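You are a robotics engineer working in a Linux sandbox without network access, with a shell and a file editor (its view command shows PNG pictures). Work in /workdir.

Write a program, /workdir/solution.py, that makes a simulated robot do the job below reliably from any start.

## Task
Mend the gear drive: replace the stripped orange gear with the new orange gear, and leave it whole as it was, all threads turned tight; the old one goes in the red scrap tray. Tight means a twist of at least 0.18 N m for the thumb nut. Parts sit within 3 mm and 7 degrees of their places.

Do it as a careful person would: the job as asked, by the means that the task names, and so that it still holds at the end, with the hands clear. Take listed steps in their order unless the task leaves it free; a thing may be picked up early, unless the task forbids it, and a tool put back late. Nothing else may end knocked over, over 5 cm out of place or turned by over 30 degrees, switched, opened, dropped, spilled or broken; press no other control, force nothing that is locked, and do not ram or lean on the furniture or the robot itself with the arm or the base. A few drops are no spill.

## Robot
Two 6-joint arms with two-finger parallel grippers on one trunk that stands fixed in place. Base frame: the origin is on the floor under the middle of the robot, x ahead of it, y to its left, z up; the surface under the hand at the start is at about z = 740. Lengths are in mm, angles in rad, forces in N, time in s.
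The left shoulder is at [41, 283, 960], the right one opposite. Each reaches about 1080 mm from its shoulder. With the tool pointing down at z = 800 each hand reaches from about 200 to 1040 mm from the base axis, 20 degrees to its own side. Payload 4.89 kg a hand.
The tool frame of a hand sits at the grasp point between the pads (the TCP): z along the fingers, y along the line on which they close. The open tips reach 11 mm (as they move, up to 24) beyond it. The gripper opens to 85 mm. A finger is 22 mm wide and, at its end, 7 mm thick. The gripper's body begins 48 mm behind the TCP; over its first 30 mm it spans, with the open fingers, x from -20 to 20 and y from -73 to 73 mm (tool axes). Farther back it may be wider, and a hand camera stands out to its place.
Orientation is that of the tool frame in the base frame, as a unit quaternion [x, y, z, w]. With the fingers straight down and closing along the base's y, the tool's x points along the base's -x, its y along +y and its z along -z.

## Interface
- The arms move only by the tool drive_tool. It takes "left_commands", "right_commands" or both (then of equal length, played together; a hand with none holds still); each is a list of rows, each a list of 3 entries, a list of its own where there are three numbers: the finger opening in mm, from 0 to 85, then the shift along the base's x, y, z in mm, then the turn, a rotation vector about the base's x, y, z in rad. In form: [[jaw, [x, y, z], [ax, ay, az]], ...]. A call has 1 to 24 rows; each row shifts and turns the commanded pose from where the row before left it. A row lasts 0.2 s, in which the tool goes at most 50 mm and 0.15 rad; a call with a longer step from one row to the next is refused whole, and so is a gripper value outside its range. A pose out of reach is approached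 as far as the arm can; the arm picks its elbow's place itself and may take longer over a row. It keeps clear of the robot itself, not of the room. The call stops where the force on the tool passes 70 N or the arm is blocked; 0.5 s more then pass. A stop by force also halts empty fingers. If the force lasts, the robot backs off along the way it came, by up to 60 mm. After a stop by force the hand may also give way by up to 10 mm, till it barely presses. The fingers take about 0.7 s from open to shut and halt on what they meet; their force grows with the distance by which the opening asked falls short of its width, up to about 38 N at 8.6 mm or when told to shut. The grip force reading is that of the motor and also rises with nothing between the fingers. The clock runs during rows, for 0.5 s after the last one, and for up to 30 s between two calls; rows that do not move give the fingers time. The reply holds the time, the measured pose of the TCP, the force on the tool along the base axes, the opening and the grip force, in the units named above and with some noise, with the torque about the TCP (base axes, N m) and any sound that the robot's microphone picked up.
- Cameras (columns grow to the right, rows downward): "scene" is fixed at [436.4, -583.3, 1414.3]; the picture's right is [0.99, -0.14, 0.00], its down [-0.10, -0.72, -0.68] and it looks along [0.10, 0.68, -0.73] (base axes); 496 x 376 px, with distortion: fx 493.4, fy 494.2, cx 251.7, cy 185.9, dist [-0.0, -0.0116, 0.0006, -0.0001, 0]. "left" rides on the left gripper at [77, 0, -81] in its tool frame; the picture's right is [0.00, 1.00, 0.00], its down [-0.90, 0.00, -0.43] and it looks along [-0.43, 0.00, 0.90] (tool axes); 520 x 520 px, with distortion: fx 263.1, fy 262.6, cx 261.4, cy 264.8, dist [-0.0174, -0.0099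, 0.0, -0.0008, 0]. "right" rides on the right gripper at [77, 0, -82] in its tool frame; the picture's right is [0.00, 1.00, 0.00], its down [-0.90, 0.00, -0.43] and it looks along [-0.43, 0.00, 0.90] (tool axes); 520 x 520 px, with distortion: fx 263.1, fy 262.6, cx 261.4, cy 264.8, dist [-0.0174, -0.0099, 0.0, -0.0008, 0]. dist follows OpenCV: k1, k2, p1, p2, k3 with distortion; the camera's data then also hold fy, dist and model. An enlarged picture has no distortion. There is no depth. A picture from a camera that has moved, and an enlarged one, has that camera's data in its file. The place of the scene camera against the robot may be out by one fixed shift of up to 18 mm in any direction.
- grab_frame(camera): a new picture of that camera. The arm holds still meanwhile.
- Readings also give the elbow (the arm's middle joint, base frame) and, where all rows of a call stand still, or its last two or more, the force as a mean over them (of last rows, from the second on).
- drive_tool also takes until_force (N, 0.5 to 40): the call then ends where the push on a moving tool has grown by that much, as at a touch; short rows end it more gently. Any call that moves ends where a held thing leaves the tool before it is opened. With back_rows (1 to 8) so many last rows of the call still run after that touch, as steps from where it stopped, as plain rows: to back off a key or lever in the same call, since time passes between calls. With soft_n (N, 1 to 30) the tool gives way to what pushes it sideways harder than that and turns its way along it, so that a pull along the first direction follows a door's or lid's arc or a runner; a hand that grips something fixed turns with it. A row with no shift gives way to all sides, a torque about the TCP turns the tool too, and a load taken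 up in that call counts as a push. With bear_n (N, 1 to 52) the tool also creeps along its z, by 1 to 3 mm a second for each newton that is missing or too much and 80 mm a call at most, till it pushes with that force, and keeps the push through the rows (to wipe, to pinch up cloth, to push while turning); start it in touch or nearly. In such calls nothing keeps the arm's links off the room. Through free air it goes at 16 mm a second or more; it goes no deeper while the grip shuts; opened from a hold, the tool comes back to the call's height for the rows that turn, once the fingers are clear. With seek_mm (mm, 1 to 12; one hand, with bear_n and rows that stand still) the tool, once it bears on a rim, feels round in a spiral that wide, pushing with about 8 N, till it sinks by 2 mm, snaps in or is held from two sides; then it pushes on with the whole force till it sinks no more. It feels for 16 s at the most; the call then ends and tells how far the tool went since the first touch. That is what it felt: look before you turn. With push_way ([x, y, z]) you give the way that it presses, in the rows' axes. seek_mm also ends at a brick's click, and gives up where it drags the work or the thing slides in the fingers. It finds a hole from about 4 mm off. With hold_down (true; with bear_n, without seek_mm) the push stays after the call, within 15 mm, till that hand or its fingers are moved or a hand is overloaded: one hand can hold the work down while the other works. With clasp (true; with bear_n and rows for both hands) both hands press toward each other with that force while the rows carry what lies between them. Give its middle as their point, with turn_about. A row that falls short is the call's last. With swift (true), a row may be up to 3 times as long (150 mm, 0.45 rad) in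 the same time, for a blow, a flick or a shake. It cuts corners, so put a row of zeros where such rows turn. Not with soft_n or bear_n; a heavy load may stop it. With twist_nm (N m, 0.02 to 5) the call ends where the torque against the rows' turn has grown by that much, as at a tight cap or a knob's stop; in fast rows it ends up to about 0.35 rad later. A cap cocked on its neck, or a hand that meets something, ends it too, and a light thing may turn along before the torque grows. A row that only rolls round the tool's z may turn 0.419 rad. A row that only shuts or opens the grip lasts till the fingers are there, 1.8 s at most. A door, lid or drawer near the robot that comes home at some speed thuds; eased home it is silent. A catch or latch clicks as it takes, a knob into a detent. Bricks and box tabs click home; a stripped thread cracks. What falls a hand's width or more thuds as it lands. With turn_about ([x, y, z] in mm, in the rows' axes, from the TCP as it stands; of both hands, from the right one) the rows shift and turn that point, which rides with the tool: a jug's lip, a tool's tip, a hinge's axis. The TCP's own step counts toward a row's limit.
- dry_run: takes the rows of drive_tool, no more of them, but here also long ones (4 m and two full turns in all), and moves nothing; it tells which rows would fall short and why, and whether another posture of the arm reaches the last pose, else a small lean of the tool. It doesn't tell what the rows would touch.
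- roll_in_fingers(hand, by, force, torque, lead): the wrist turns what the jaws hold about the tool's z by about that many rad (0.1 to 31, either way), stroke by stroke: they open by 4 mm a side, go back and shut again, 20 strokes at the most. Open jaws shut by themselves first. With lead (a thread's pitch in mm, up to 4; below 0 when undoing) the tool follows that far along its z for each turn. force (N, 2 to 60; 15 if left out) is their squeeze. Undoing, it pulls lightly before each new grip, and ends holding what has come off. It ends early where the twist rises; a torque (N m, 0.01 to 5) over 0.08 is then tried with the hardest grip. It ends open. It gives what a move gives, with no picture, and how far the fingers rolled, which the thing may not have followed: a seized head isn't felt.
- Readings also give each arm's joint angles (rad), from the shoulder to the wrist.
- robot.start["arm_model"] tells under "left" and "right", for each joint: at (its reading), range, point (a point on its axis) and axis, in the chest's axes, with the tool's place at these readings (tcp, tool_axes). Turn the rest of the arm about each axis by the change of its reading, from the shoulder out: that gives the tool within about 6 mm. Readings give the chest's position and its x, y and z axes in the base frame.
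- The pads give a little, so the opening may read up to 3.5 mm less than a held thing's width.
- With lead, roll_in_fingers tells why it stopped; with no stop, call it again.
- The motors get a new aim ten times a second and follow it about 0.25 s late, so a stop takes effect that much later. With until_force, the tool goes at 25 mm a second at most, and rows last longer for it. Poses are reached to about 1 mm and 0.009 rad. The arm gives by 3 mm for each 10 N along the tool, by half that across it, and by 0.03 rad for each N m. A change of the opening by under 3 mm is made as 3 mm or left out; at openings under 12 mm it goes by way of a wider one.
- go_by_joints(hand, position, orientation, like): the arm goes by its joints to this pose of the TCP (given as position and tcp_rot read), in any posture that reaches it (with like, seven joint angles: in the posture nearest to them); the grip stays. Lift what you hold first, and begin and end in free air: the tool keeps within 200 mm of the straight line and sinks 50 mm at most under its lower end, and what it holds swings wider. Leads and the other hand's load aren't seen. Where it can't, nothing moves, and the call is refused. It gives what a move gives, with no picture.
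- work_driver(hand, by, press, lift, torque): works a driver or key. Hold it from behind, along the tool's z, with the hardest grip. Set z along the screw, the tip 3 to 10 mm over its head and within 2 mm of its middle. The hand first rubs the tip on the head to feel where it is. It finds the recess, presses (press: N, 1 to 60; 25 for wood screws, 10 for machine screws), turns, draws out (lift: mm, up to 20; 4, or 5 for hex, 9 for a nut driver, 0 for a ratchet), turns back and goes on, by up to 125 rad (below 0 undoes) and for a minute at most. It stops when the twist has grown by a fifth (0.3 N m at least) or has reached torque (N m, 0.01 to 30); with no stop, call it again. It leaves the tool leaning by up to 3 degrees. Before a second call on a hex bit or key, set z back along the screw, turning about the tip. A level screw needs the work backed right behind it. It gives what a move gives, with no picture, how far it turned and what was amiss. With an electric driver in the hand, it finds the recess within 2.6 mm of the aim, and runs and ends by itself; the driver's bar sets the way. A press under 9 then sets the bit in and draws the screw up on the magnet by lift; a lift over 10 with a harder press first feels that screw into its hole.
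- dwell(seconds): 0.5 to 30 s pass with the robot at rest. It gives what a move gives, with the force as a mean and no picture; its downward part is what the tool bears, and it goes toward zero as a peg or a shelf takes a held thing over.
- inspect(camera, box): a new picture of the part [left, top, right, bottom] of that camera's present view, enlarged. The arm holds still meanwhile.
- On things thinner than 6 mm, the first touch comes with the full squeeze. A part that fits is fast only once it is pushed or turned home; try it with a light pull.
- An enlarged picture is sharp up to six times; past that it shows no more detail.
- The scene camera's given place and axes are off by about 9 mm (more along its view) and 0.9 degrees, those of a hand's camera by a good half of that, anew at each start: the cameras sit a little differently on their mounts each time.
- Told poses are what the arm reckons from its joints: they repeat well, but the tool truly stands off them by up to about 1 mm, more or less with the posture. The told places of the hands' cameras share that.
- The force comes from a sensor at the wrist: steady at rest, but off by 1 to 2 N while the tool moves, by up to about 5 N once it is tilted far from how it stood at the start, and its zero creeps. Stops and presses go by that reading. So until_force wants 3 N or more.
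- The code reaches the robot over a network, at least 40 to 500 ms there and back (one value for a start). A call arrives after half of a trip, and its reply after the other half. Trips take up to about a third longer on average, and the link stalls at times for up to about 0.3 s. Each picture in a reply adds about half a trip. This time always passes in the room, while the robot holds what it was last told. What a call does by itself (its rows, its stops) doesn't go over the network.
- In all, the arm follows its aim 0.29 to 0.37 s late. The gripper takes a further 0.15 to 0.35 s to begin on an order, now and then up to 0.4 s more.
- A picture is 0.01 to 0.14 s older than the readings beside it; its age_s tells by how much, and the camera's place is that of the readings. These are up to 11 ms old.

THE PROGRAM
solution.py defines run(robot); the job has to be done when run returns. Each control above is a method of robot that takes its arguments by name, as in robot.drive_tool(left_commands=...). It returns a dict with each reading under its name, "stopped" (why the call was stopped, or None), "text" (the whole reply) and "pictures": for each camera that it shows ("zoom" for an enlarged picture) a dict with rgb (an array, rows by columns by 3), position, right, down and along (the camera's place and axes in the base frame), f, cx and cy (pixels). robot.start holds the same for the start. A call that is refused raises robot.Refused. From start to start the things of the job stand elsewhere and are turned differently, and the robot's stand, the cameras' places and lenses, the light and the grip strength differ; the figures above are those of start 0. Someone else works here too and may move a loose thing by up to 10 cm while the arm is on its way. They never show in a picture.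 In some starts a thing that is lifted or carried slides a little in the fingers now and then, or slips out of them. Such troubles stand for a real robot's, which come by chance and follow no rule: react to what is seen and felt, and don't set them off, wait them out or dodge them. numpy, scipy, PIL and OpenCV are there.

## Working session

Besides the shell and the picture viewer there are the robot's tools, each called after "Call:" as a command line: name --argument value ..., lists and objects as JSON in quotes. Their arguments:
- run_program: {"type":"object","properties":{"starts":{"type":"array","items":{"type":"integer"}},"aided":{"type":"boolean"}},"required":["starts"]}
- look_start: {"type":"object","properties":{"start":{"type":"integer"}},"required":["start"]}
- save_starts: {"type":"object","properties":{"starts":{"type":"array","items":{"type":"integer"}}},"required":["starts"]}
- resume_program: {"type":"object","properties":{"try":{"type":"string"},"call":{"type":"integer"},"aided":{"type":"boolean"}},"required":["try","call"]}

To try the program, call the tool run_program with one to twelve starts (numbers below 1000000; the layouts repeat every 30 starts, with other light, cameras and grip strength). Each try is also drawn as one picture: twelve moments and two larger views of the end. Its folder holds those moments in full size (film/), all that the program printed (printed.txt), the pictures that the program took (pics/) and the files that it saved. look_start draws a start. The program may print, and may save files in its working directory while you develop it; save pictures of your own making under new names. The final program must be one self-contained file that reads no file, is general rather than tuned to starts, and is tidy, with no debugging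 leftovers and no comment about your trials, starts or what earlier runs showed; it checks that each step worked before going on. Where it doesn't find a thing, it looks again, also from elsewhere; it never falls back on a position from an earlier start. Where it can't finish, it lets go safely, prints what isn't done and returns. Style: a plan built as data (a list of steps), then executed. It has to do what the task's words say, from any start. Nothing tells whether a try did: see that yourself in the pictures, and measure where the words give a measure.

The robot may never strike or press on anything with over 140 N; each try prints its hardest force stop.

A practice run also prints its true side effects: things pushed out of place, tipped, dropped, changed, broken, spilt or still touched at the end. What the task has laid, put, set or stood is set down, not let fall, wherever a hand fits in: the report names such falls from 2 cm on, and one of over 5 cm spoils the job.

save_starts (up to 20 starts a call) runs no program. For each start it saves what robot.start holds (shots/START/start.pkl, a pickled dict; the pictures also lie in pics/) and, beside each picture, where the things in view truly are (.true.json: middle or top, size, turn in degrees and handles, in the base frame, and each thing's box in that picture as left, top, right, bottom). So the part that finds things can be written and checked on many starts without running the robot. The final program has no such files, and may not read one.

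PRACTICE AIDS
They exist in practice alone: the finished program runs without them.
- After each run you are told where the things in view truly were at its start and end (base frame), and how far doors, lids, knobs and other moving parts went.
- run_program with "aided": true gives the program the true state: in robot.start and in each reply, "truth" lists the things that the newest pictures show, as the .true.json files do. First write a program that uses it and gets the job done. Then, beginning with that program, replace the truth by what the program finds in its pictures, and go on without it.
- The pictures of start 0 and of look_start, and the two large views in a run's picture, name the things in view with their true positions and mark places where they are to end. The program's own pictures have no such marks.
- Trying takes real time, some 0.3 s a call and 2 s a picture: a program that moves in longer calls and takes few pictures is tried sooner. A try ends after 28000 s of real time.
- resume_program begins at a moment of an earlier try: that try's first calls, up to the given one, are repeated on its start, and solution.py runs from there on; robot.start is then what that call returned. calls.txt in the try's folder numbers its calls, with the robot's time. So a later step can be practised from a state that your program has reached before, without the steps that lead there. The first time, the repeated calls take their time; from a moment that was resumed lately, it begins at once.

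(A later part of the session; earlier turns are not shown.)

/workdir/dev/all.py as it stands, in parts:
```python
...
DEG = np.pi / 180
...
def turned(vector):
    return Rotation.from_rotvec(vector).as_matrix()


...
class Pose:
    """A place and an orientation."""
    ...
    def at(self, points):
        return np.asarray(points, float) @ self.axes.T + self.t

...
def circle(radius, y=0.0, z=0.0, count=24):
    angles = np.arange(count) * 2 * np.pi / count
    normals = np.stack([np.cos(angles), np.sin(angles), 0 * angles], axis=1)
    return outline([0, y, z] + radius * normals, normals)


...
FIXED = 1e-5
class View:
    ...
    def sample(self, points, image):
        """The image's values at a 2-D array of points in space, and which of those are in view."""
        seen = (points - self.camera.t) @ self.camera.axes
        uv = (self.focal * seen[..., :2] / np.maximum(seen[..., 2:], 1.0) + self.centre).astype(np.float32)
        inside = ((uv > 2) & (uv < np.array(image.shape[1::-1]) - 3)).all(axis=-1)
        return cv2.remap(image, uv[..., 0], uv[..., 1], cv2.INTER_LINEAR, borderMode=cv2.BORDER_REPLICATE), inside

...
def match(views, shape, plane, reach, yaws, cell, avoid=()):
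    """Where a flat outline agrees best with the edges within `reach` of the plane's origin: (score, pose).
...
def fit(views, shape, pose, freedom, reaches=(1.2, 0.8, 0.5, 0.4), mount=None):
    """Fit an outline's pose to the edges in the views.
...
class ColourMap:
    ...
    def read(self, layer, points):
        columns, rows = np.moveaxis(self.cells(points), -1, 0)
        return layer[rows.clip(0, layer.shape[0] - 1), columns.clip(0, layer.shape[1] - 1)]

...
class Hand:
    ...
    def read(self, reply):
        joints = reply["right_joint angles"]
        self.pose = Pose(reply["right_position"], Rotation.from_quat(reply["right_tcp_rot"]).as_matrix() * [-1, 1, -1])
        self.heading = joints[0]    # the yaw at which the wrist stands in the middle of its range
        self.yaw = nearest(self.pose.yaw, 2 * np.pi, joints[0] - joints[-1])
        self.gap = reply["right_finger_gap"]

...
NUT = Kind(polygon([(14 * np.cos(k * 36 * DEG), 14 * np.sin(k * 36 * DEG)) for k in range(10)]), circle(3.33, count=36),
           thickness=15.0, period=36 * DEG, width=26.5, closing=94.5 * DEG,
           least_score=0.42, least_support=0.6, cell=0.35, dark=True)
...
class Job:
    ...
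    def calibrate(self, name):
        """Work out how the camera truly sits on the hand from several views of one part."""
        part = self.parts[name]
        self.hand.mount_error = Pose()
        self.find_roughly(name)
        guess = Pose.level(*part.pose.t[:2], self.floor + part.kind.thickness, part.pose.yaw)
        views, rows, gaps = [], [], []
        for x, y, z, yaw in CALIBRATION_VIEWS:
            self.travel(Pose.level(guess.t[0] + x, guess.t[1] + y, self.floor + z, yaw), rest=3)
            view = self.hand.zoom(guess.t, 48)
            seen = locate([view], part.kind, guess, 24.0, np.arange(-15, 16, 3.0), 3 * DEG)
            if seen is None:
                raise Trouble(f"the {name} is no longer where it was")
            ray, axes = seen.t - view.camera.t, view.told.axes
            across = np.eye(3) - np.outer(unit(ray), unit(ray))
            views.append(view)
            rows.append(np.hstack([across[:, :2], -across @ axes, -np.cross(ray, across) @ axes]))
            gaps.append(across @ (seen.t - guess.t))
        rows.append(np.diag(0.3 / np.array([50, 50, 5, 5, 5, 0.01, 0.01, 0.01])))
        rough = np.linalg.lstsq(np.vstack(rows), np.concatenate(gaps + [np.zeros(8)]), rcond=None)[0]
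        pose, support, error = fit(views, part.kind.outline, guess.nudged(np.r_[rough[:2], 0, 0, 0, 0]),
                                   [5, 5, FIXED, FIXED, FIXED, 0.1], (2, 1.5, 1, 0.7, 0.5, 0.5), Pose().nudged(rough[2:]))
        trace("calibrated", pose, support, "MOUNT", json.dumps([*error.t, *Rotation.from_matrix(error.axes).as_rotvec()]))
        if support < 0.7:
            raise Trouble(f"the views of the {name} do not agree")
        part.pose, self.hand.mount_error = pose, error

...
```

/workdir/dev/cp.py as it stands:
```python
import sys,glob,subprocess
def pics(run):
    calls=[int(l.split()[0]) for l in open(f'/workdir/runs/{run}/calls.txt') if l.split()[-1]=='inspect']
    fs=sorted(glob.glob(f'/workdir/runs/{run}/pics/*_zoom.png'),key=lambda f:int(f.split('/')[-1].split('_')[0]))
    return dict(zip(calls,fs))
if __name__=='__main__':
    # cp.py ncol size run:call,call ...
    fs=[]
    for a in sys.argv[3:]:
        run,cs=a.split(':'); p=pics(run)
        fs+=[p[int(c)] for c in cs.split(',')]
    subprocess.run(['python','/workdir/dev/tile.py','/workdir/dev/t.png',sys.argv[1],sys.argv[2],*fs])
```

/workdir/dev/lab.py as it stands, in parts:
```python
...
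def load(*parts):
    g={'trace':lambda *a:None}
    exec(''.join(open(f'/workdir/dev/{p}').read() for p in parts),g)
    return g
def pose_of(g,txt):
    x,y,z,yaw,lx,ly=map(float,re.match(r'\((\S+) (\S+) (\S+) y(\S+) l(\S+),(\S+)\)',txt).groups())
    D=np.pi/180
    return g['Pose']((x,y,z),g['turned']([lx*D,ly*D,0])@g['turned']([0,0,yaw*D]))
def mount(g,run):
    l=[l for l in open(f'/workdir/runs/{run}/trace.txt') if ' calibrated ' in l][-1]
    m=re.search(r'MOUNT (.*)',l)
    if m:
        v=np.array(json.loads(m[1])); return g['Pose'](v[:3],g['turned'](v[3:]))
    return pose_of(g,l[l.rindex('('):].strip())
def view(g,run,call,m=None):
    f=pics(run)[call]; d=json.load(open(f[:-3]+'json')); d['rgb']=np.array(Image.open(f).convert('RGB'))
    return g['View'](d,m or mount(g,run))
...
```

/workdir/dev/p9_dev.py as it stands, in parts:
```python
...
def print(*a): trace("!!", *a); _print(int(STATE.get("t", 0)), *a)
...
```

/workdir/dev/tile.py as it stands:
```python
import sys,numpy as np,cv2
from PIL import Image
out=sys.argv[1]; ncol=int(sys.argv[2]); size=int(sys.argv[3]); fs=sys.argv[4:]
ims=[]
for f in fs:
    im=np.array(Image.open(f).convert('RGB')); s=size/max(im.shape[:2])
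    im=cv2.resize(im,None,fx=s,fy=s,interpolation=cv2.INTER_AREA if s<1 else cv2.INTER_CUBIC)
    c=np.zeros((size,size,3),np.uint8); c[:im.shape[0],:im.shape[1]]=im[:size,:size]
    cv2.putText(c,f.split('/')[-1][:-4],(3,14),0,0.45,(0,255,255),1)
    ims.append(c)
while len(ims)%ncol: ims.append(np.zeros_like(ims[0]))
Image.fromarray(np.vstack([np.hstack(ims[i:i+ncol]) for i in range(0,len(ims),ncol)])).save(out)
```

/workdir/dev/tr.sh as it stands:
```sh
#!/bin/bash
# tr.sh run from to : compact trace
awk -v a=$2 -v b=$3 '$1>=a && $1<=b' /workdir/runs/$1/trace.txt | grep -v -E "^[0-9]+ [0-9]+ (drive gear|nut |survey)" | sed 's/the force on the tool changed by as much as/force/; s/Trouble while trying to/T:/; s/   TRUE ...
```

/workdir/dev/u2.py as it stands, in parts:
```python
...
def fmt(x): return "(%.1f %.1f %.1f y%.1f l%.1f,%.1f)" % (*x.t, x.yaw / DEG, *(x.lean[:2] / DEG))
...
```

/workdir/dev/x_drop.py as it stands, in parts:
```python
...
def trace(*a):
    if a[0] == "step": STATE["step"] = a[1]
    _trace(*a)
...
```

```bash
cd /workdir/runs; /workdir/dev/tr.sh 019_start60 205 400 150| grep -v looks; 
```

```text
205 391 !! T: lay the strip aside: the strip has slipped out of the fingers
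206 392 step lay the strip aside
208 396 TRUE wooden strip [452.0, -61.0, 750.0] yaw -90.00 tilt 0
211 399 locate strip 0.87 0.96 (452.3 -60.4 752.6 y0.2 l-0.1,-0.8)
211 399 step put the stripped gear in the scrap tray
213 404 locate old 0.50 0.75 (540.2 -56.0 786.9 y0.2 l-0.1,0.1)
223 423 grasp old gear (540.2 -56.0 796.2 y90.2 l0.0,-0.0) (540.3 -56.3 796.0 y90.0 l-0.2,0.1) 54.96 54.90
225 427 INJECT old gear 0.02 (540.1 -56.3 849.6 y90.0 l-0.2,0.1) (598.3 170.1 850.0 y0.0 l0.0,0.0)
226 432 !! T: put the stripped gear in the scrap tray: the old gear has slipped out of the fingers
227 434 step put the stripped gear in the scrap tray
229 435 TRUE stripped orange gear [545.0, -34.0, 797.0] yaw -92.00 tilt 11
229 435 locate old 0.15 0.16 (589.3 160.7 760.9 y-104.6 l0.8,0.0)
240 440 search old gear 0.23 (549.5 -112.6 757.0 y-1.7 l0.0,0.0)
242 448 locate old 0.15 0.30 (547.6 -99.1 761.2 y11.1 l-1.8,-1.2)
242 448 search old gear 0.23 (556.7 -31.0 757.0 y-1.7 l0.0,0.0)
244 452 locate old 0.14 0.20 (555.7 -19.2 761.2 y2.2 l2.7,0.1)
252 462 hunt old gear (597.5 171.0 757.0 y-89.9 l0.0,0.0) 0.71 (704.5 184.6 774.4 y116.7 l-6.3,57.9)
260 478 tumbled old gear 0.80 0.49 (708.5 191.9 763.3 y-68.6 l-6.0,53.1)
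268 493 hunt old gear (549.5 -112.6 757.0 y-1.7 l0.0,0.0) 0.63 (488.5 -45.5 764.3 y6.8 l-0.6,-91.3)
276 508 tumbled old gear 0.57 0.47 (493.1 -39.2 765.7 y135.7 l-0.1,71.8)
282 523 grasp old gear (488.8 -39.2 778.8 y-4.5 l-0.0,0.0) (488.6 -39.0 780.8 y-4.2 l0.3,-0.0) 54.10 0.00
283 525 !! T: put the stripped gear in the scrap tray: the fingers missed the old gear
286 531 step put the stripped gear in the scrap tray
288 533 TRUE stripped orange gear [546.0, -34.0, 790.0] yaw -90.00 tilt 5
297 535 search old gear 0.26 (549.7 -112.4 757.0 y-1.7 l0.0,0.0)
299 542 locate old 0.14 0.23 (547.9 -98.6 761.5 y11.1 l-0.9,-2.0)
299 542 search old gear 0.20 (556.1 -32.4 757.0 y-1.7 l0.0,0.0)
301 546 locate old 0.15 0.25 (554.9 -11.9 752.9 y-9.7 l-0.9,0.4)
309 557 hunt old gear (493.1 -39.2 765.7 y135.7 l-0.1,71.8) 0.62 (494.5 -36.8 765.9 y35.2 l-0.0,76.9)
317 572 tumbled old gear 0.56 0.38 (493.5 -36.1 766.3 y44.2 l-0.0,73.4)
325 585 hunt old gear (549.7 -112.4 757.0 y-1.7 l0.0,0.0) 0.67 (488.4 -43.0 765.3 y126.6 l-0.4,-91.5)
333 600 tumbled old gear 0.58 0.43 (493.3 -51.8 765.8 y54.3 l-0.2,71.6)
344 607 search old gear 0.28 (554.3 -103.2 757.0 y-1.7 l0.0,0.0)
346 614 locate old 0.14 0.24 (576.8 -109.7 761.3 y-13.4 l-0.7,-0.0)
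346 614 search old gear 0.20 (451.9 -152.0 757.0 y-11.7 l0.0,0.0)
348 618 locate old 0.20 0.20 (450.8 -152.2 757.6 y-18.2 l-0.7,-1.4)
356 629 hunt old gear (493.1 -39.2 765.7 y135.7 l-0.1,71.8) 0.61 (486.1 -65.1 764.6 y142.8 l-0.1,-103.3)
364 644 tumbled old gear 0.61 0.48 (493.3 -70.3 765.3 y43.4 l-0.0,71.5)
369 656   stop: row 1 : the held thing left the tool; the commanded  [0.0, 0.3, 1.2] [-0.04, 0.04, 0.01] [489.2, -71.2, 780.8]
369 656 !! T: put the stripped gear in the scrap tray: the arm was stopped (stopped in row 1 (right hand): the held thing left the tool; the commanded
371 661 step put the stripped gear in the scrap tray
382 665 search old gear 0.24 (549.5 -111.6 757.0 y-1.7 l0.0,0.0)
384 672 locate old 0.14 0.21 (550.1 -97.4 756.9 y11.2 l-1.1,-1.4)
384 672 search old gear 0.22 (555.9 -31.6 757.0 y-1.7 l0.0,0.0)
386 676 locate old 0.14 0.29 (553.9 -11.6 753.8 y-8.0 l0.9,-0.6)
394 687 hunt old gear (493.3 -70.3 765.3 y43.4 l-0.0,71.5) 0.63 (495.0 -36.9 765.5 y-10.9 l-0.4,76.7)
```

```bash
cd /workdir/runs; for r in 019_start6*; do echo $r; grep -E "INJECT|slipped" $r/trace.txt | cut -c1-120; done; /workdir/dev/tr.sh 019_start66 210 330 150| grep -v -E "looks|search|locate"; /workdir/dev/tr.sh 019_start64 290 420 150| grep -v -E "looks|search|locate"
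```

```text
019_start60
184 352 INJECT second nut 0.98 (539.6 31.2 850.6 y2.7 l-0.0,0.3) (461.9 73.0 774.2 y0.0 l0.0,0.3)
185 356 !! Trouble while trying to lay the second nut aside: the second nut has slipped out of the fingers
204 387 INJECT strip 0.98 (540.1 -60.9 850.4 y90.8 l-0.5,-0.0) (443.4 -62.2 770.6 y90.2 l-0.5,0.0)
205 391 !! Trouble while trying to lay the strip aside: the strip has slipped out of the fingers
225 427 INJECT old gear 0.02 (540.1 -56.3 849.6 y90.0 l-0.2,0.1) (598.3 170.1 850.0 y0.0 l0.0,0.0)
226 432 !! Trouble while trying to put the stripped gear in the scrap tray: the old gear has slipped out of the fingers
019_start61
133 212 INJECT first nut 0.02 (490.6 -201.7 850.4 y6.3 l0.1,0.1) (421.3 -255.8 774.2 y0.0 l0.1,0.1)
134 216 !! Trouble while trying to lay the first nut aside: the first nut has slipped out of the fingers
230 376 INJECT strip 0.60 (490.4 -109.3 850.2 y90.5 l0.0,0.0) (388.6 -108.0 770.1 y90.1 l0.0,0.0)
231 380 !! Trouble while trying to lay the strip aside: the strip has slipped out of the fingers
019_start62
201 360 INJECT second nut 0.60 (540.0 31.7 858.9 y3.8 l-0.2,-0.2) (461.7 75.8 782.1 y0.0 l-0.2,-0.2)
202 364 !! Trouble while trying to lay the second nut aside: the second nut has slipped out of the fingers
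019_start63
265 445 INJECT strip 0.98 (394.6 -11.6 850.3 y90.4 l-0.2,0.4) (510.3 -10.2 860.2 y0.0 l0.0,0.0)
266 451 !! Trouble while trying to put the strip back: the strip has slipped out of the fingers
373 603 INJECT second nut 0.98 (413.1 124.2 850.0 y-0.3 l-0.0,-0.2) (510.4 -10.1 860.2 y0.0 l0.0,0.0)
374 607 !! Trouble while trying to put the second nut on its stud: the second nut has slipped out of the fingers
019_start64
110 192 INJECT first nut 0.20 (539.3 -101.3 851.6 y4.4 l-0.1,-0.0) (550.5 -175.7 774.1 y0.0 l-0.1,0.0)
111 196 !! Trouble while trying to lay the first nut aside: the first nut has slipped out of the fingers
211 373 INJECT second nut 0.60 (538.7 82.6 850.2 y2.5 l0.0,0.0) (450.9 98.1 773.8 y0.0 l0.0,0.0)
212 378 !! Trouble while trying to lay the second nut aside: the second nut has slipped out of the fingers
261 447 INJECT strip 0.40 (538.8 -9.2 849.8 y90.2 l0.1,0.1) (401.0 102.8 770.2 y90.0 l0.1,0.1)
262 452 !! Trouble while trying to lay the strip aside: the strip has slipped out of the fingers
333 569 INJECT old gear 0.80 (538.9 -4.7 849.2 y90.4 l0.1,-0.4) (597.8 221.0 849.5 y0.0 l0.0,0.0)
334 575 !! Trouble while trying to put the stripped gear in the scrap tray: the old gear has slipped out of the fingers
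019_start65
177 340 INJECT second nut 0.02 (491.3 -16.9 851.3 y-4.2 l0.1,0.5) (412.6 24.9 774.5 y0.0 l0.1,0.5)
178 345 !! Trouble while trying to lay the second nut aside: the second nut has slipped out of the fingers
286 521 INJECT strip 0.80 (405.2 -253.7 850.9 y89.8 l0.0,0.0) (511.2 -108.9 860.2 y0.0 l0.0,0.0)
287 527 !! Trouble while trying to put the strip back: the strip has slipped out of the fingers
019_start66
223 377 INJECT old gear 0.02 (440.3 -6.3 849.2 y90.0 l-0.2,0.0) (499.0 220.6 849.6 y0.0 l0.0,0.0)
224 382 !! Trouble while trying to put the stripped gear in the scrap tray: the old gear has slipped out of the fingers
019_start67
247 426 INJECT new gear 0.98 (394.6 -295.1 850.5 y4.5 l0.2,0.0) (460.1 -109.7 859.9 y0.0 l0.0,0.0)
248 431 !! Trouble while trying to put the new gear on its peg: the new gear has slipped out of the fingers
211 356 TRUE wooden strip [345.0, -55.0, 750.0] yaw -90.00 tilt 0
212 356 step put the stripped gear in the scrap tray
221 373 grasp old gear (440.6 -6.6 795.8 y89.9 l-0.0,-0.0) (440.3 -6.5 795.9 y90.0 l-0.2,0.0) 54.96 54.80
223 377 INJECT old gear 0.02 (440.3 -6.3 849.2 y90.0 l-0.2,0.0) (499.0 220.6 849.6 y0.0 l0.0,0.0)
224 382 !! T: put the stripped gear in the scrap tray: the old gear has slipped out of the fingers
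225 383 step put the stripped gear in the scrap tray
227 384 TRUE stripped orange gear [456.0, -3.0, 783.0] yaw -101.00 tilt 77
250 406 hunt old gear (498.5 220.2 756.6 y-90.3 l0.0,0.0) 0.60 (486.4 233.1 768.3 y-88.6 l-0.8,-100.7)
258 421 tumbled old gear 0.55 0.41 (494.5 238.1 766.4 y-90.7 l0.3,72.9)
266 433 hunt old gear (449.5 -58.8 756.6 y-11.7 l0.0,0.0) 0.58 (389.0 6.5 763.9 y-47.7 l-0.2,-89.6)
274 446 tumbled old gear 0.55 0.48 (393.6 13.3 765.9 y48.5 l0.1,73.9)
280 459 grasp old gear (389.3 13.4 779.6 y5.3 l0.0,0.0) (389.3 13.5 780.4 y5.2 l-0.1,-0.0) 54.16 0.00
281 461 !! T: put the stripped gear in the scrap tray: the fingers missed the old gear
284 466 step put the stripped gear in the scrap tray
307 487 hunt old gear (393.6 13.3 765.9 y48.5 l0.1,73.9) 0.58 (386.4 9.1 763.9 y-54.5 l0.3,-101.5)
315 501 tumbled old gear 0.57 0.51 (393.5 3.6 765.1 y45.1 l0.1,72.9)
322 515 grasp old gear (389.2 3.6 778.7 y-4.5 l0.0,-0.0) (388.8 3.5 780.4 y-4.7 l0.2,-0.1) 53.96 0.00
323 517 !! T: put the stripped gear in the scrap tray: the fingers missed the old gear
326 523 step put the stripped gear in the scrap tray
328 525 TRUE stripped orange gear [454.0, -1.0, 782.0] yaw -94.00 tilt 68
293 495 hunt strip (401.0 103.5 752.5 y-0.1 l0.0,0.0) 0.86 (445.8 66.6 766.5 y-0.5 l-0.3,-13.4)
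301 510 tumbled strip 0.94 0.52 (446.3 66.6 767.0 y-0.4 l0.1,-1.7)
308 526 grasp strip (446.4 66.6 787.9 y89.6 l-0.0,-0.0) (446.7 67.1 787.8 y89.2 l0.3,-0.3) 20.14 20.00
314 531 held strip (-0.5 0.2 -20.5 y-89.9 l-0.1,0.5) 20.00
316 539   stop: row 8 : force  [1.0, 1.1, 0.7] [-0.1, 0.15, -0.04] [401.7, 103.2, 773.2]
317 540 set down strip True -0.87
321 547 TRUE wooden strip [402.0, 103.0, 750.0] yaw -90.00 tilt 0
322 547 step put the stripped gear in the scrap tray
331 566 grasp old gear (539.2 -4.8 795.8 y90.0 l-0.0,-0.0) (538.8 -4.5 796.3 y90.4 l0.1,-0.4) 54.96 54.80
333 569 INJECT old gear 0.80 (538.9 -4.7 849.2 y90.4 l0.1,-0.4) (597.8 221.0 849.5 y0.0 l0.0,0.0)
334 575 !! T: put the stripped gear in the scrap tray: the old gear has slipped out of the fingers
335 576 step put the stripped gear in the scrap tray
337 578 TRUE stripped orange gear [588.0, 181.0, 776.0] yaw -165.00 tilt 0
360 603 hunt old gear (597.2 220.1 756.5 y-90.5 l0.0,0.0) 0.57 (595.1 239.8 765.9 y166.1 l-0.2,81.9)
368 617 tumbled old gear 0.56 0.54 (593.9 238.3 766.0 y-12.9 l0.0,71.0)
373 629 grasp old gear (578.7 238.3 796.3 y90.0 l-0.0,-19.0) (579.2 238.9 796.6 y90.0 l0.1,-18.8) 9.00 0.00
374 631 !! T: put the stripped gear in the scrap tray: the fingers missed the old gear
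377 636 step put the stripped gear in the scrap tray
400 661 hunt old gear (593.9 238.3 766.0 y-12.9 l0.0,71.0) 0.54 (595.2 236.2 764.8 y-164.0 l-0.4,80.7)
408 676 tumbled old gear 0.55 0.37 (594.1 238.8 765.8 y20.3 l-0.4,74.5)
416 687 hunt old gear (595.5 192.7 756.5 y-15.0 l0.0,0.0) 0.57 (594.9 242.3 767.6 y-88.9 l-0.0,77.5)
```

```bash
cd /workdir/runs; /workdir/dev/tr.sh 019_start63 255 507 150| grep -v -E "looks|search"; /workdir/dev/tr.sh 019_start61 215 270 150| grep -v -E "looks|search"
```

```text
256 425 locate strip 0.88 0.95 (394.9 -11.9 753.2 y0.1 l-0.0,-0.4)
263 441 grasp strip (394.9 -11.9 773.5 y90.1 l0.0,-0.0) (394.5 -11.7 773.2 y90.4 l-0.2,0.4) 20.00 20.00
265 445 INJECT strip 0.98 (394.6 -11.6 850.3 y90.4 l-0.2,0.4) (510.3 -10.2 860.2 y0.0 l0.0,0.0)
266 451 !! T: put the strip back: the strip has slipped out of the fingers
267 452 step put the strip back
269 453 TRUE new orange gear [490.0, -5.0, 784.0] yaw -118.00 tilt 9
269 453 TRUE wooden strip [533.0, -23.0, 779.0] yaw -174.00 tilt 22
270 453 locate strip 0.29 0.31 (521.1 -27.7 756.6 y97.9 l0.8,-0.4)
284 466 locate strip 0.31 0.34 (544.0 -25.4 757.2 y-82.0 l-0.0,0.1)
287 473 locate strip 0.29 0.33 (521.0 -28.9 758.2 y98.2 l-0.4,0.5)
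295 484 hunt strip (509.8 -11.1 753.2 y-90.4 l0.0,0.0) 0.81 (533.3 -24.4 781.9 y-85.9 l7.1,20.3)
303 498 tumbled strip 0.85 0.69 (533.8 -24.4 781.9 y-86.1 l7.8,20.3)
308 508 grasp strip (532.9 -24.0 796.0 y2.4 l-0.0,-0.0) (532.7 -24.0 796.6 y2.4 l-0.1,0.2) 21.76 20.40
314 513 drive (490.2 -10.2 747.9 y0.2 l0.0,0.0) 0.83
318 521 locate strip 0.32 0.34 (495.4 -6.6 819.5 y179.1 l0.2,-0.7)
320 521 locate strip 0.34 0.31 (492.3 -14.6 822.3 y-2.3 l0.3,-0.1)
326 527 locate strip 0.35 0.29 (397.0 -16.1 836.9 y-2.0 l0.5,-1.0)
328 527 locate strip 0.37 0.33 (396.0 -22.5 839.9 y-2.7 l0.1,-1.0)
331 539   stop: row 23 : force [0.6, 0.7, -0.8] [-0.01, 0.05, 0.03] [393.0, -24.0, 776.4]
332 540 set down strip True -0.70
334 543 !! T: put the strip back: the strip does not go on as it is held
336 545 step put the strip back
338 549 TRUE new orange gear [489.0, -5.0, 782.0] yaw -116.00 tilt 0
338 549 TRUE wooden strip [397.0, -18.0, 750.0] yaw -92.00 tilt 0
339 549 locate strip 0.91 0.96 (396.9 -18.2 753.1 y-2.6 l-0.0,-0.5)
344 562 grasp strip (396.8 -18.2 773.5 y87.4 l-0.0,-0.0) (396.9 -18.5 773.3 y87.2 l0.1,-0.1) 20.00 20.00
350 569 drive (490.3 -10.4 748.0 y0.2 l0.0,0.0) 0.86
354 574 locate strip 0.74 0.76 (490.5 -9.6 819.3 y-0.2 l0.0,-0.3)
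354 574 held strip (0.5 -0.1 -20.2 y-89.8 l-0.1,0.3) 20.00
355 576 settled (490.5 -10.9 834.5 y90.2 l0.3,-0.2) (490.2 -11.0 815.1 y90.0 l0.3,0.1)
356 580   stop: row 12 : force [0.9, 0.3, 1.0] [-0.06, 0.08, 0.02] [490.2, -10.9, 815.0]
358 580 locate strip 0.82 0.81 (490.1 -10.5 795.3 y0.2 l-0.2,-0.4)
358 580 held strip (0.5 -0.1 -20.1 y-89.9 l-0.2,0.4) 20.00
358 580 proud strip -0.03 (490.2 -10.9 815.0 y90.2 l0.2,-0.2) (490.2 -11.0 815.1 y90.0 l0.3,0.1)
362 587 TRUE wooden strip [490.0, -10.0, 792.0] yaw -90.00 tilt 0
364 587 drive (490.4 -10.1 748.2 y0.2 l-0.0,0.0) 0.91
364 587 locate strip 0.78 0.87 (490.2 -10.6 795.1 y0.2 l-0.1,-0.5)
364 587 fitted strip (-0.2 -0.5 -0.1 y-0.0 l-0.1,-0.5)
364 587 step put the second nut on its stud
366 590 locate nut 0.83 0.94 (412.8 124.2 764.6 y67.2 l0.3,0.5)
371 599 grasp second nut (413.5 124.2 774.6 y-0.6 l0.0,-0.0) (413.2 124.2 774.0 y-0.3 l-0.0,-0.2) 27.11 26.00
373 603 INJECT second nut 0.98 (413.1 124.2 850.0 y-0.3 l-0.0,-0.2) (510.4 -10.1 860.2 y0.0 l0.0,0.0)
374 607 !! T: put the second nut on its stud: the second nut has slipped out of the fingers
375 608 step put the second nut on its stud
377 610 TRUE thumb nut [497.0, -14.0, 803.0] yaw 19.00 tilt 173
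377 610 locate nut 0.41 0.21 (523.4 -15.9 763.4 y84.7 l-0.2,-0.5)
390 619 locate nut 0.40 0.22 (525.4 -14.8 758.6 y12.3 l-0.1,1.2)
392 622 locate nut 0.41 0.34 (503.3 -56.4 767.1 y-18.8 l-0.7,0.7)
400 631 hunt second nut (511.4 -10.8 763.2 y67.0 l0.0,0.0) 0.66 (497.7 -14.0 810.3 y-104.7 l0.6,7.6)
408 645 tumbled second nut 0.55 0.41 (497.6 -14.1 810.5 y-107.0 l0.1,7.4)
416 656 hunt second nut (511.2 -14.5 763.2 y7.7 l0.0,0.0) 0.65 (497.6 -14.1 810.8 y111.8 l1.0,7.8)
424 670 tumbled second nut 0.57 0.52 (498.0 -14.1 810.1 y109.3 l-0.0,7.8)
430 681 grasp second nut (497.0 -14.1 821.4 y5.7 l-0.0,-0.0) (497.2 -13.8 820.9 y5.8 l-0.5,0.1) 27.30 27.20
436 685 drive (490.4 -10.2 748.3 y0.2 l-0.0,0.0) 0.93
439 689 locate nut 0.55 0.76 (490.2 82.3 826.4 y108.1 l-1.4,-1.7)
439 689 held second nut (0.0 -0.0 -13.7 y103.9 l-0.2,6.2) 27.20
445 698 settled (488.9 81.5 838.8 y4.5 l0.6,-5.9) (488.6 81.6 829.8 y4.2 l0.7,-6.2)
447 700 locate nut 0.56 0.67 (490.5 81.8 813.4 y108.4 l-0.2,0.0)
447 700 held second nut (0.2 0.0 -14.0 y103.9 l-0.3,6.0) 27.20
447 700 proud second nut -2.98 (488.8 81.7 827.0 y4.5 l0.6,-5.9) (488.6 81.6 829.8 y4.2 l0.7,-6.2)
453 705 drive (490.6 -10.5 748.2 y0.1 l-0.0,0.0) 0.92
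456 708 locate nut 0.58 0.71 (491.2 81.7 829.2 y107.8 l0.1,-0.2)
456 708 held second nut (0.3 -0.0 -14.0 y103.7 l-0.3,5.9) 27.20
459 713 settled (488.5 81.3 838.9 y4.6 l0.9,-6.0) (488.7 81.3 829.9 y4.4 l0.8,-5.9)
461 715 locate nut 0.60 0.69 (490.3 81.4 813.1 y108.6 l0.1,-0.1)
461 715 held second nut (0.2 0.0 -13.9 y104.0 l-0.3,6.0) 27.20
461 715 proud second nut -2.93 (488.6 81.2 826.9 y4.6 l0.9,-6.0) (488.7 81.3 829.9 y4.4 l0.8,-5.9)
467 720 drive (490.5 -10.1 748.1 y0.1 l-0.0,0.0) 0.90
470 723 locate nut 0.56 0.68 (491.8 81.9 829.4 y108.2 l-0.0,-0.0)
470 723 held second nut (0.2 0.0 -13.9 y104.0 l-0.3,6.0) 27.20
472 726 settled (489.5 81.8 838.1 y4.1 l0.8,-5.9) (489.5 81.7 829.8 y4.1 l0.7,-6.0)
473 728   stop: row 7 : force  [0.2, 0.2, -0.1] [-0.04, 0.01, 0.02] [489.6, 82.0, 831.0]
474 728 locate nut 0.55 0.69 (491.3 81.9 817.4 y108.3 l-0.0,-0.1)
474 728 held second nut (0.3 0.0 -14.0 y104.1 l-0.3,6.0) 27.20
474 728 proud second nut 1.18 (489.6 82.0 831.0 y4.1 l0.8,-6.1) (489.5 81.7 829.8 y4.1 l0.7,-6.0)
475 730 step screw the second nut down
482 738 locate nut 0.30 0.34 (488.6 81.9 813.7 y104.8 l0.1,0.9)
483 738 locate nut 0.39 0.33 (483.5 81.7 819.7 y105.3 l-0.5,-1.5)
483 738 !! T: screw the second nut down: the second nut cannot be made out on its stud
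486 743 step screw the second nut down
488 744 TRUE thumb nut [491.0, 83.0, 802.0] yaw 23.00 tilt 180
488 744 TRUE thumb nut [483.0, -179.0, 755.0] yaw -23.00 tilt 0
488 744 locate nut 0.37 0.35 (484.6 82.2 820.2 y117.5 l-0.1,-0.9)
488 744 !! T: screw the second nut down: the second nut is not on its stud
490 747 step screw the second nut down
492 748 locate nut 0.37 0.45 (483.0 82.2 817.5 y115.8 l1.4,-0.6)
492 748 !! T: screw the second nut down: the second nut is not on its stud
494 750 step screw the second nut down
496 752 locate nut 0.39 0.52 (490.9 82.0 810.5 y116.6 l0.6,0.5)
496 752 !! T: screw the second nut down: the second nut is not on its stud
498 754 step screw the second nut down
500 756 locate nut 0.38 0.38 (481.8 82.2 819.7 y116.5 l-0.4,-0.7)
500 756 !! T: screw the second nut down: the second nut is not on its stud
502 758 step screw the second nut down
504 760 locate nut 0.38 0.50 (488.6 81.6 810.8 y112.5 l-2.1,1.3)
504 760 !! T: screw the second nut down: the second nut is not on its stud
507 764 !! Not done: screw the second nut down; tighten the second nut; put the first nut on its stud; screw the first nut down; tighten the first nut
217 356 TRUE thumb nut [411.0, 23.0, 755.0] yaw -22.00 tilt 0
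217 356 TRUE thumb nut [381.0, -244.0, 755.0] yaw 141.00 tilt 180
217 356 locate nut 0.78 0.92 (410.9 23.6 763.5 y67.8 l0.1,0.2)
217 356 step lay the strip aside
222 362 locate strip 0.77 0.90 (490.3 -109.4 795.0 y0.4 l-0.0,-0.6)
227 372 grasp strip (490.3 -109.4 812.6 y90.4 l0.0,-0.0) (490.6 -109.3 812.0 y90.5 l0.0,0.0) 20.00 19.90
230 376 INJECT strip 0.60 (490.4 -109.3 850.2 y90.5 l0.0,0.0) (388.6 -108.0 770.1 y90.1 l0.0,0.0)
231 380 !! T: lay the strip aside: the strip has slipped out of the fingers
232 381 step lay the strip aside
234 385 TRUE wooden strip [435.0, -109.0, 755.0] yaw -90.00 tilt 32
237 388 locate strip 0.47 0.61 (385.1 -119.5 748.7 y-180.0 l-0.1,-1.5)
251 400 locate strip 0.61 0.52 (433.5 -108.9 758.3 y0.0 l-0.1,-10.4)
254 407 locate strip 0.41 0.58 (413.2 -138.7 757.1 y0.0 l-0.1,-3.7)
262 418 hunt strip (388.3 -109.0 753.2 y0.0 l0.0,0.0) 0.94 (433.3 -109.2 757.6 y0.0 l0.1,-29.5)
270 433 tumbled strip 0.94 0.53 (433.7 -108.9 757.7 y0.1 l-0.1,-30.6)
270 433 !! T: lay the strip aside: the fingers cannot get at the strip
```

```bash
cd /workdir/dev; python cp.py 4 400 019_start60:229,242,244,270 019_start66:268,270,272,274 019_start64:337,362,364,366 019_start63:474,488,418,420 2>&1 | tail -3
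```

```text
(no output)
```

View /workdir/dev/t.png

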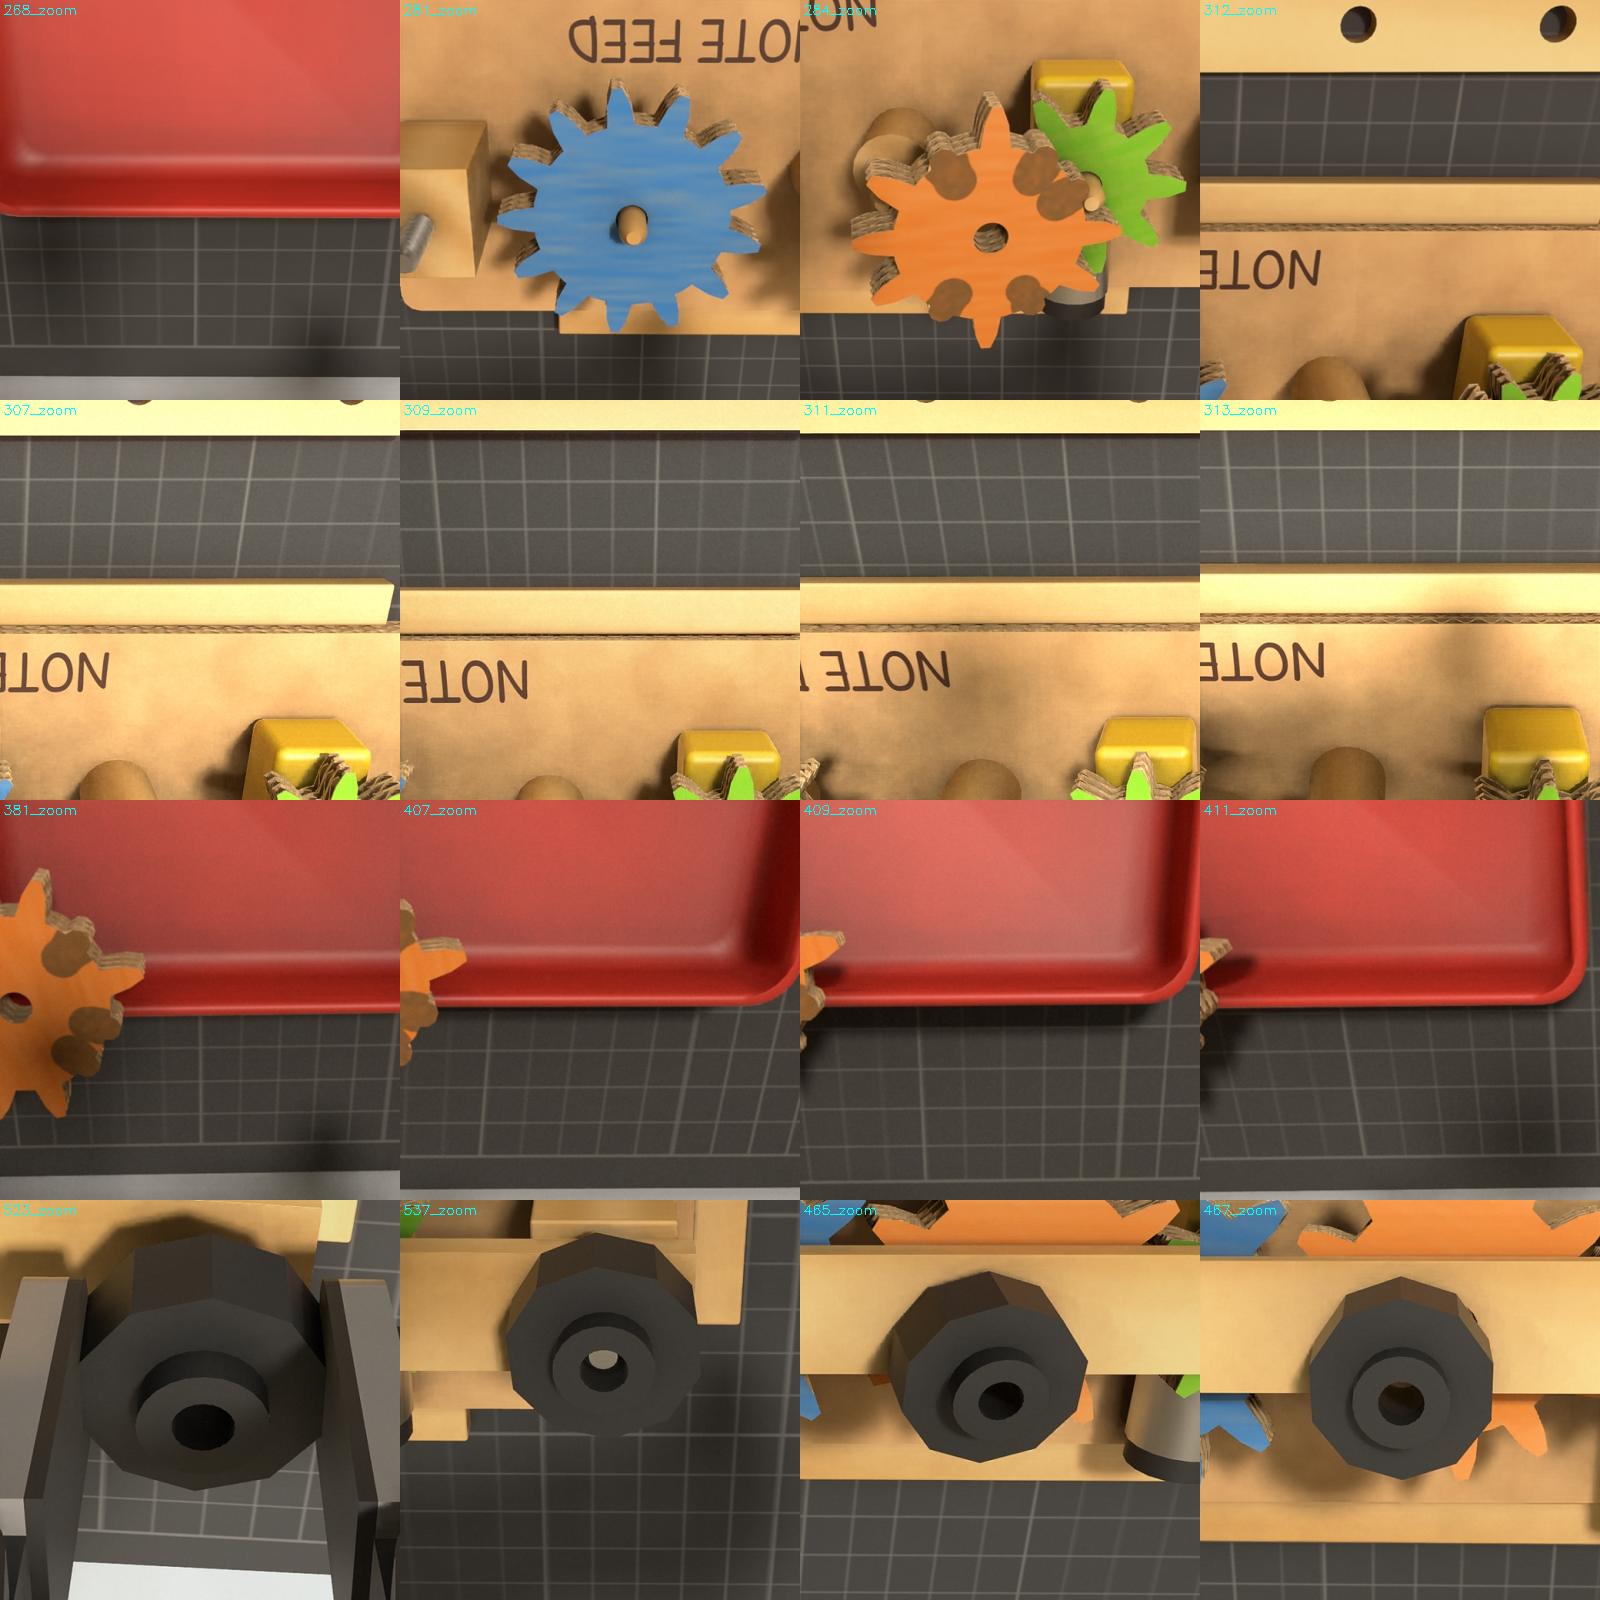

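```bash
cd /workdir; ls runs/019_start63/film | head -20; python - <<'E'
import pickle,numpy as np
s=pickle.load(open('shots/0/start.pkl','rb'))
m=s['arm_model']['right']
print(m if not isinstance(m,dict) else {k:v for k,v in m.items()})
from PIL import Image
import glob
fs=sorted(glob.glob('runs/019_start63/film/*.png'))
print([Image.open(f).size for f in fs][:3], len(fs))
E
```

```text
00_0s.png
01_25s.png
02_65s.png
03_93s.png
04_128s.png
05_181s.png
06_227s.png
07_319s.png
08_398s.png
09_500s.png
10_690s.png
11_764s.png
{'at': [0.22148, 0.07906, 0.0, 1.73503, 1.81375, 1.57132, 0.22166], 'range': [[-2.96706, 2.96706], [-1.65806, 1.95477], [0.0, 0.0], [0.03491, 2.86234], [-1.15192, 4.76475], [-2.96706, 2.96706], [-3.05433, 3.05433]], 'point': [[60.0, -420.0, 0.0], [29.7, -285.4, 0.0], [29.7, -285.4, 0.0], [91.2, -405.8, 423.7], [462.4, -322.2, 329.3], [434.5, -198.3, 329.3], [532.0, -176.4, 229.2]], 'axis': [[0.0, 0.0, 1.0], [-0.2197, 0.9756, 0.0], [0.0, 0.0, 0.0], [-0.2197, 0.9756, 0.0], [0.2197, -0.9756, 0.0], [-0.9756, -0.2197, 0.0003], [-0.0002, -0.0006, -1.0]], 'slides': [False, False, False, False, False, False, False], 'tcp': [532.0, -176.5, 87.2], 'tool_axes': [[-1.0, 0.0002, 0.0002], [0.0002, 1.0, -0.0006], [-0.0002, -0.0006, -1.0]]}
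[(640, 400), (640, 400), (640, 400)] 12
```

View /workdir/runs/019_start63/film.png

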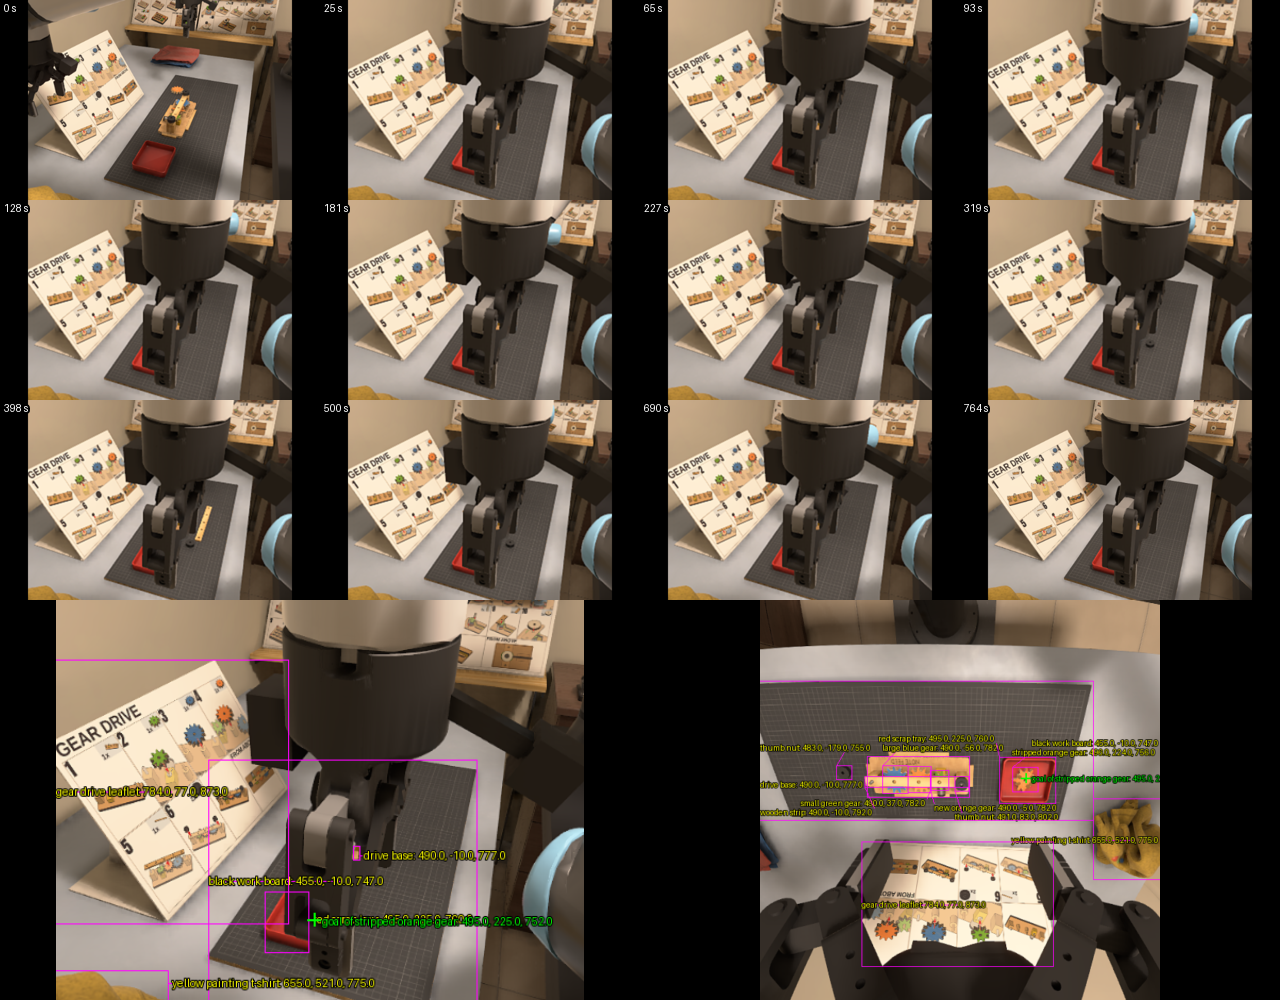

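```bash
cd /workdir/dev; cat > u3.py <<'E'
from u2 import *
run='019_start63'
views=[view(g,run,c) for c in (418,420,422,424)]
dec=NUT.rim
p0=Pose((498.0,-14.1,807.5),turned([0,7.8*DEG,0])@turned([0,0,109.3*DEG]))
p,s,_=fit(views,dec,p0,[3,3,3,.1,.1,.1],(2,1.2,.8,.5,.4)); print(fmt(p),s)
for name,rs,zs in (('boss top',np.arange(6,7.6,.25),np.arange(2,4.6,.5)),('hole',np.arange(3,3.7,.1),np.arange(2,4.6,.5)),('foot',np.arange(6,7.6,.25),[0])):
    best=sorted(((fit(views,circle(r,z=z,count=48),p,[FIXED]*6,(0.5,))[1],r,z) for r in rs for z in zs),reverse=True)[:3]
    print(name,np.round(best,2).tolist())
low=dec.copy()
best=[]
for z in np.arange(-13,-9.9,.25):
    low[:,0,2]=z; best.append((fit(views,low,p,[FIXED]*6,(0.5,))[1],z))
print(np.round(sorted(best,reverse=True)[:3],2))
# colours
import glob
for run in sorted(glob.glob('/workdir/runs/01[789]_*')):
    run=run.split('/')[-1]; P=pics(run); out=[]
    L=open(f'/workdir/runs/{run}/trace.txt').read().split('\n')
    try: m=mount(g,run)
    except: continue
    cal=False; drive=None
    for l in L:
        cal|=' calibrated ' in l
        w=l.split()
        if len(w)>3 and w[2]=='drive' and w[3][0]=='(' and drive is None:
            drive=pose_of(g,l[l.index('('):]); v=view(g,run,int(w[0])-1,m)
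            c=np.median(v.sample(drive.at([[[-35,y,9] for y in range(-20,20)]]),v.smooth)[0][0],axis=0); out.append('base %d %.2f %.2f'%(c[0],c[1]/c[0],c[2]/c[0]))
        k=re.match(r'(\d+) \d+ locate (new|old) (\S+) (\S+) (\(.*\))',l)
        if k and cal and float(k[4])>.6 and int(k[1]) in P and len(out)<6:
            v=view(g,run,int(k[1]),m); c,ins=v.sample(pose_of(g,k[5]).at(circle(9)[None,:,0]),v.smooth)
            if ins.all(): c=np.median(c[0],axis=0); out.append('%d %.2f %.2f'%(c[0],c[1]/c[0],c[2]/c[0]))
    print(run,' | '.join(out))
E
python u3.py
```

```text
(497.4 -14.1 806.4 y108.8 l-0.3,6.1) 0.8708333333333333
boss top [[0.7, 7.0, 4.0], [0.43, 7.0, 4.5], [0.33, 7.25, 4.5]]
hole [[0.91, 3.3, 4.0], [0.83, 3.2, 4.0], [0.79, 3.4, 4.0]]
foot [[0.49, 7.0, 0.0], [0.19, 7.5, 0.0], [0.18, 6.75, 0.0]]
[[  0.4  -11.5 ]
 [  0.38 -11.25]
 [  0.35 -11.75]]
017_start30 base 240 0.76 0.47 | 246 0.62 0.30 | 224 0.54 0.21 | 254 0.64 0.31 | 245 0.65 0.34 | 254 0.74 0.42
017_start32 base 170 0.79 0.52 | 204 0.57 0.25 | 148 0.56 0.23 | 185 0.57 0.25 | 200 0.57 0.24 | 212 0.59 0.26
017_start33 base 185 0.74 0.47 | 220 0.57 0.23 | 181 0.54 0.21 | 210 0.56 0.23 | 215 0.58 0.26 | 223 0.61 0.30
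017_start35 base 214 0.78 0.54 | 235 0.61 0.29 | 175 0.56 0.25 | 226 0.60 0.29 | 237 0.63 0.33 | 245 0.74 0.45
017_start36 base 219 0.72 0.45 | 209 0.54 0.21
017_start37 base 209 0.73 0.45 | 232 0.56 0.24
017_start38 base 232 0.76 0.48 | 254 0.66 0.33 | 201 0.54 0.21 | 241 0.61 0.30 | 254 0.67 0.36 | 254 0.73 0.42
017_start39 base 223 0.73 0.45 | 223 0.57 0.25
017_start42 base 182 0.74 0.49 | 239 0.56 0.24 | 192 0.54 0.23 | 213 0.56 0.25 | 236 0.57 0.25 | 254 0.61 0.28
017_start50 base 196 0.70 0.43 | 219 0.52 0.20 | 191 0.51 0.19 | 244 0.53 0.21 | 214 0.52 0.20 | 233 0.54 0.21
018_start36 base 208 0.72 0.46 | 223 0.54 0.22 | 227 0.54 0.22 | 228 0.55 0.23 | 237 0.59 0.28 | 134 0.52 0.19
018_start42 base 171 0.75 0.49 | 234 0.56 0.25 | 245 0.56 0.25 | 235 0.57 0.25 | 237 0.58 0.26 | 185 0.56 0.24
019_start60 base 213 0.73 0.46 | 246 0.56 0.23
019_start61 base 178 0.72 0.46
019_start62 base 219 0.72 0.44
019_start63 base 204 0.75 0.48 | 217 0.57 0.23 | 219 0.57 0.24 | 221 0.58 0.25 | 230 0.61 0.30 | 227 0.59 0.26
019_start64 base 195 0.73 0.45 | 203 0.54 0.21
019_start65 base 222 0.73 0.46 | 227 0.54 0.22 | 216 0.54 0.22 | 238 0.55 0.23 | 243 0.61 0.30 | 138 0.52 0.18
019_start66 base 229 0.78 0.49 | 254 0.64 0.31
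019_start67 base 183 0.75 0.47 | 212 0.54 0.21 | 207 0.54 0.22 | 217 0.55 0.22 | 226 0.56 0.23 | 247 0.57 0.23
```

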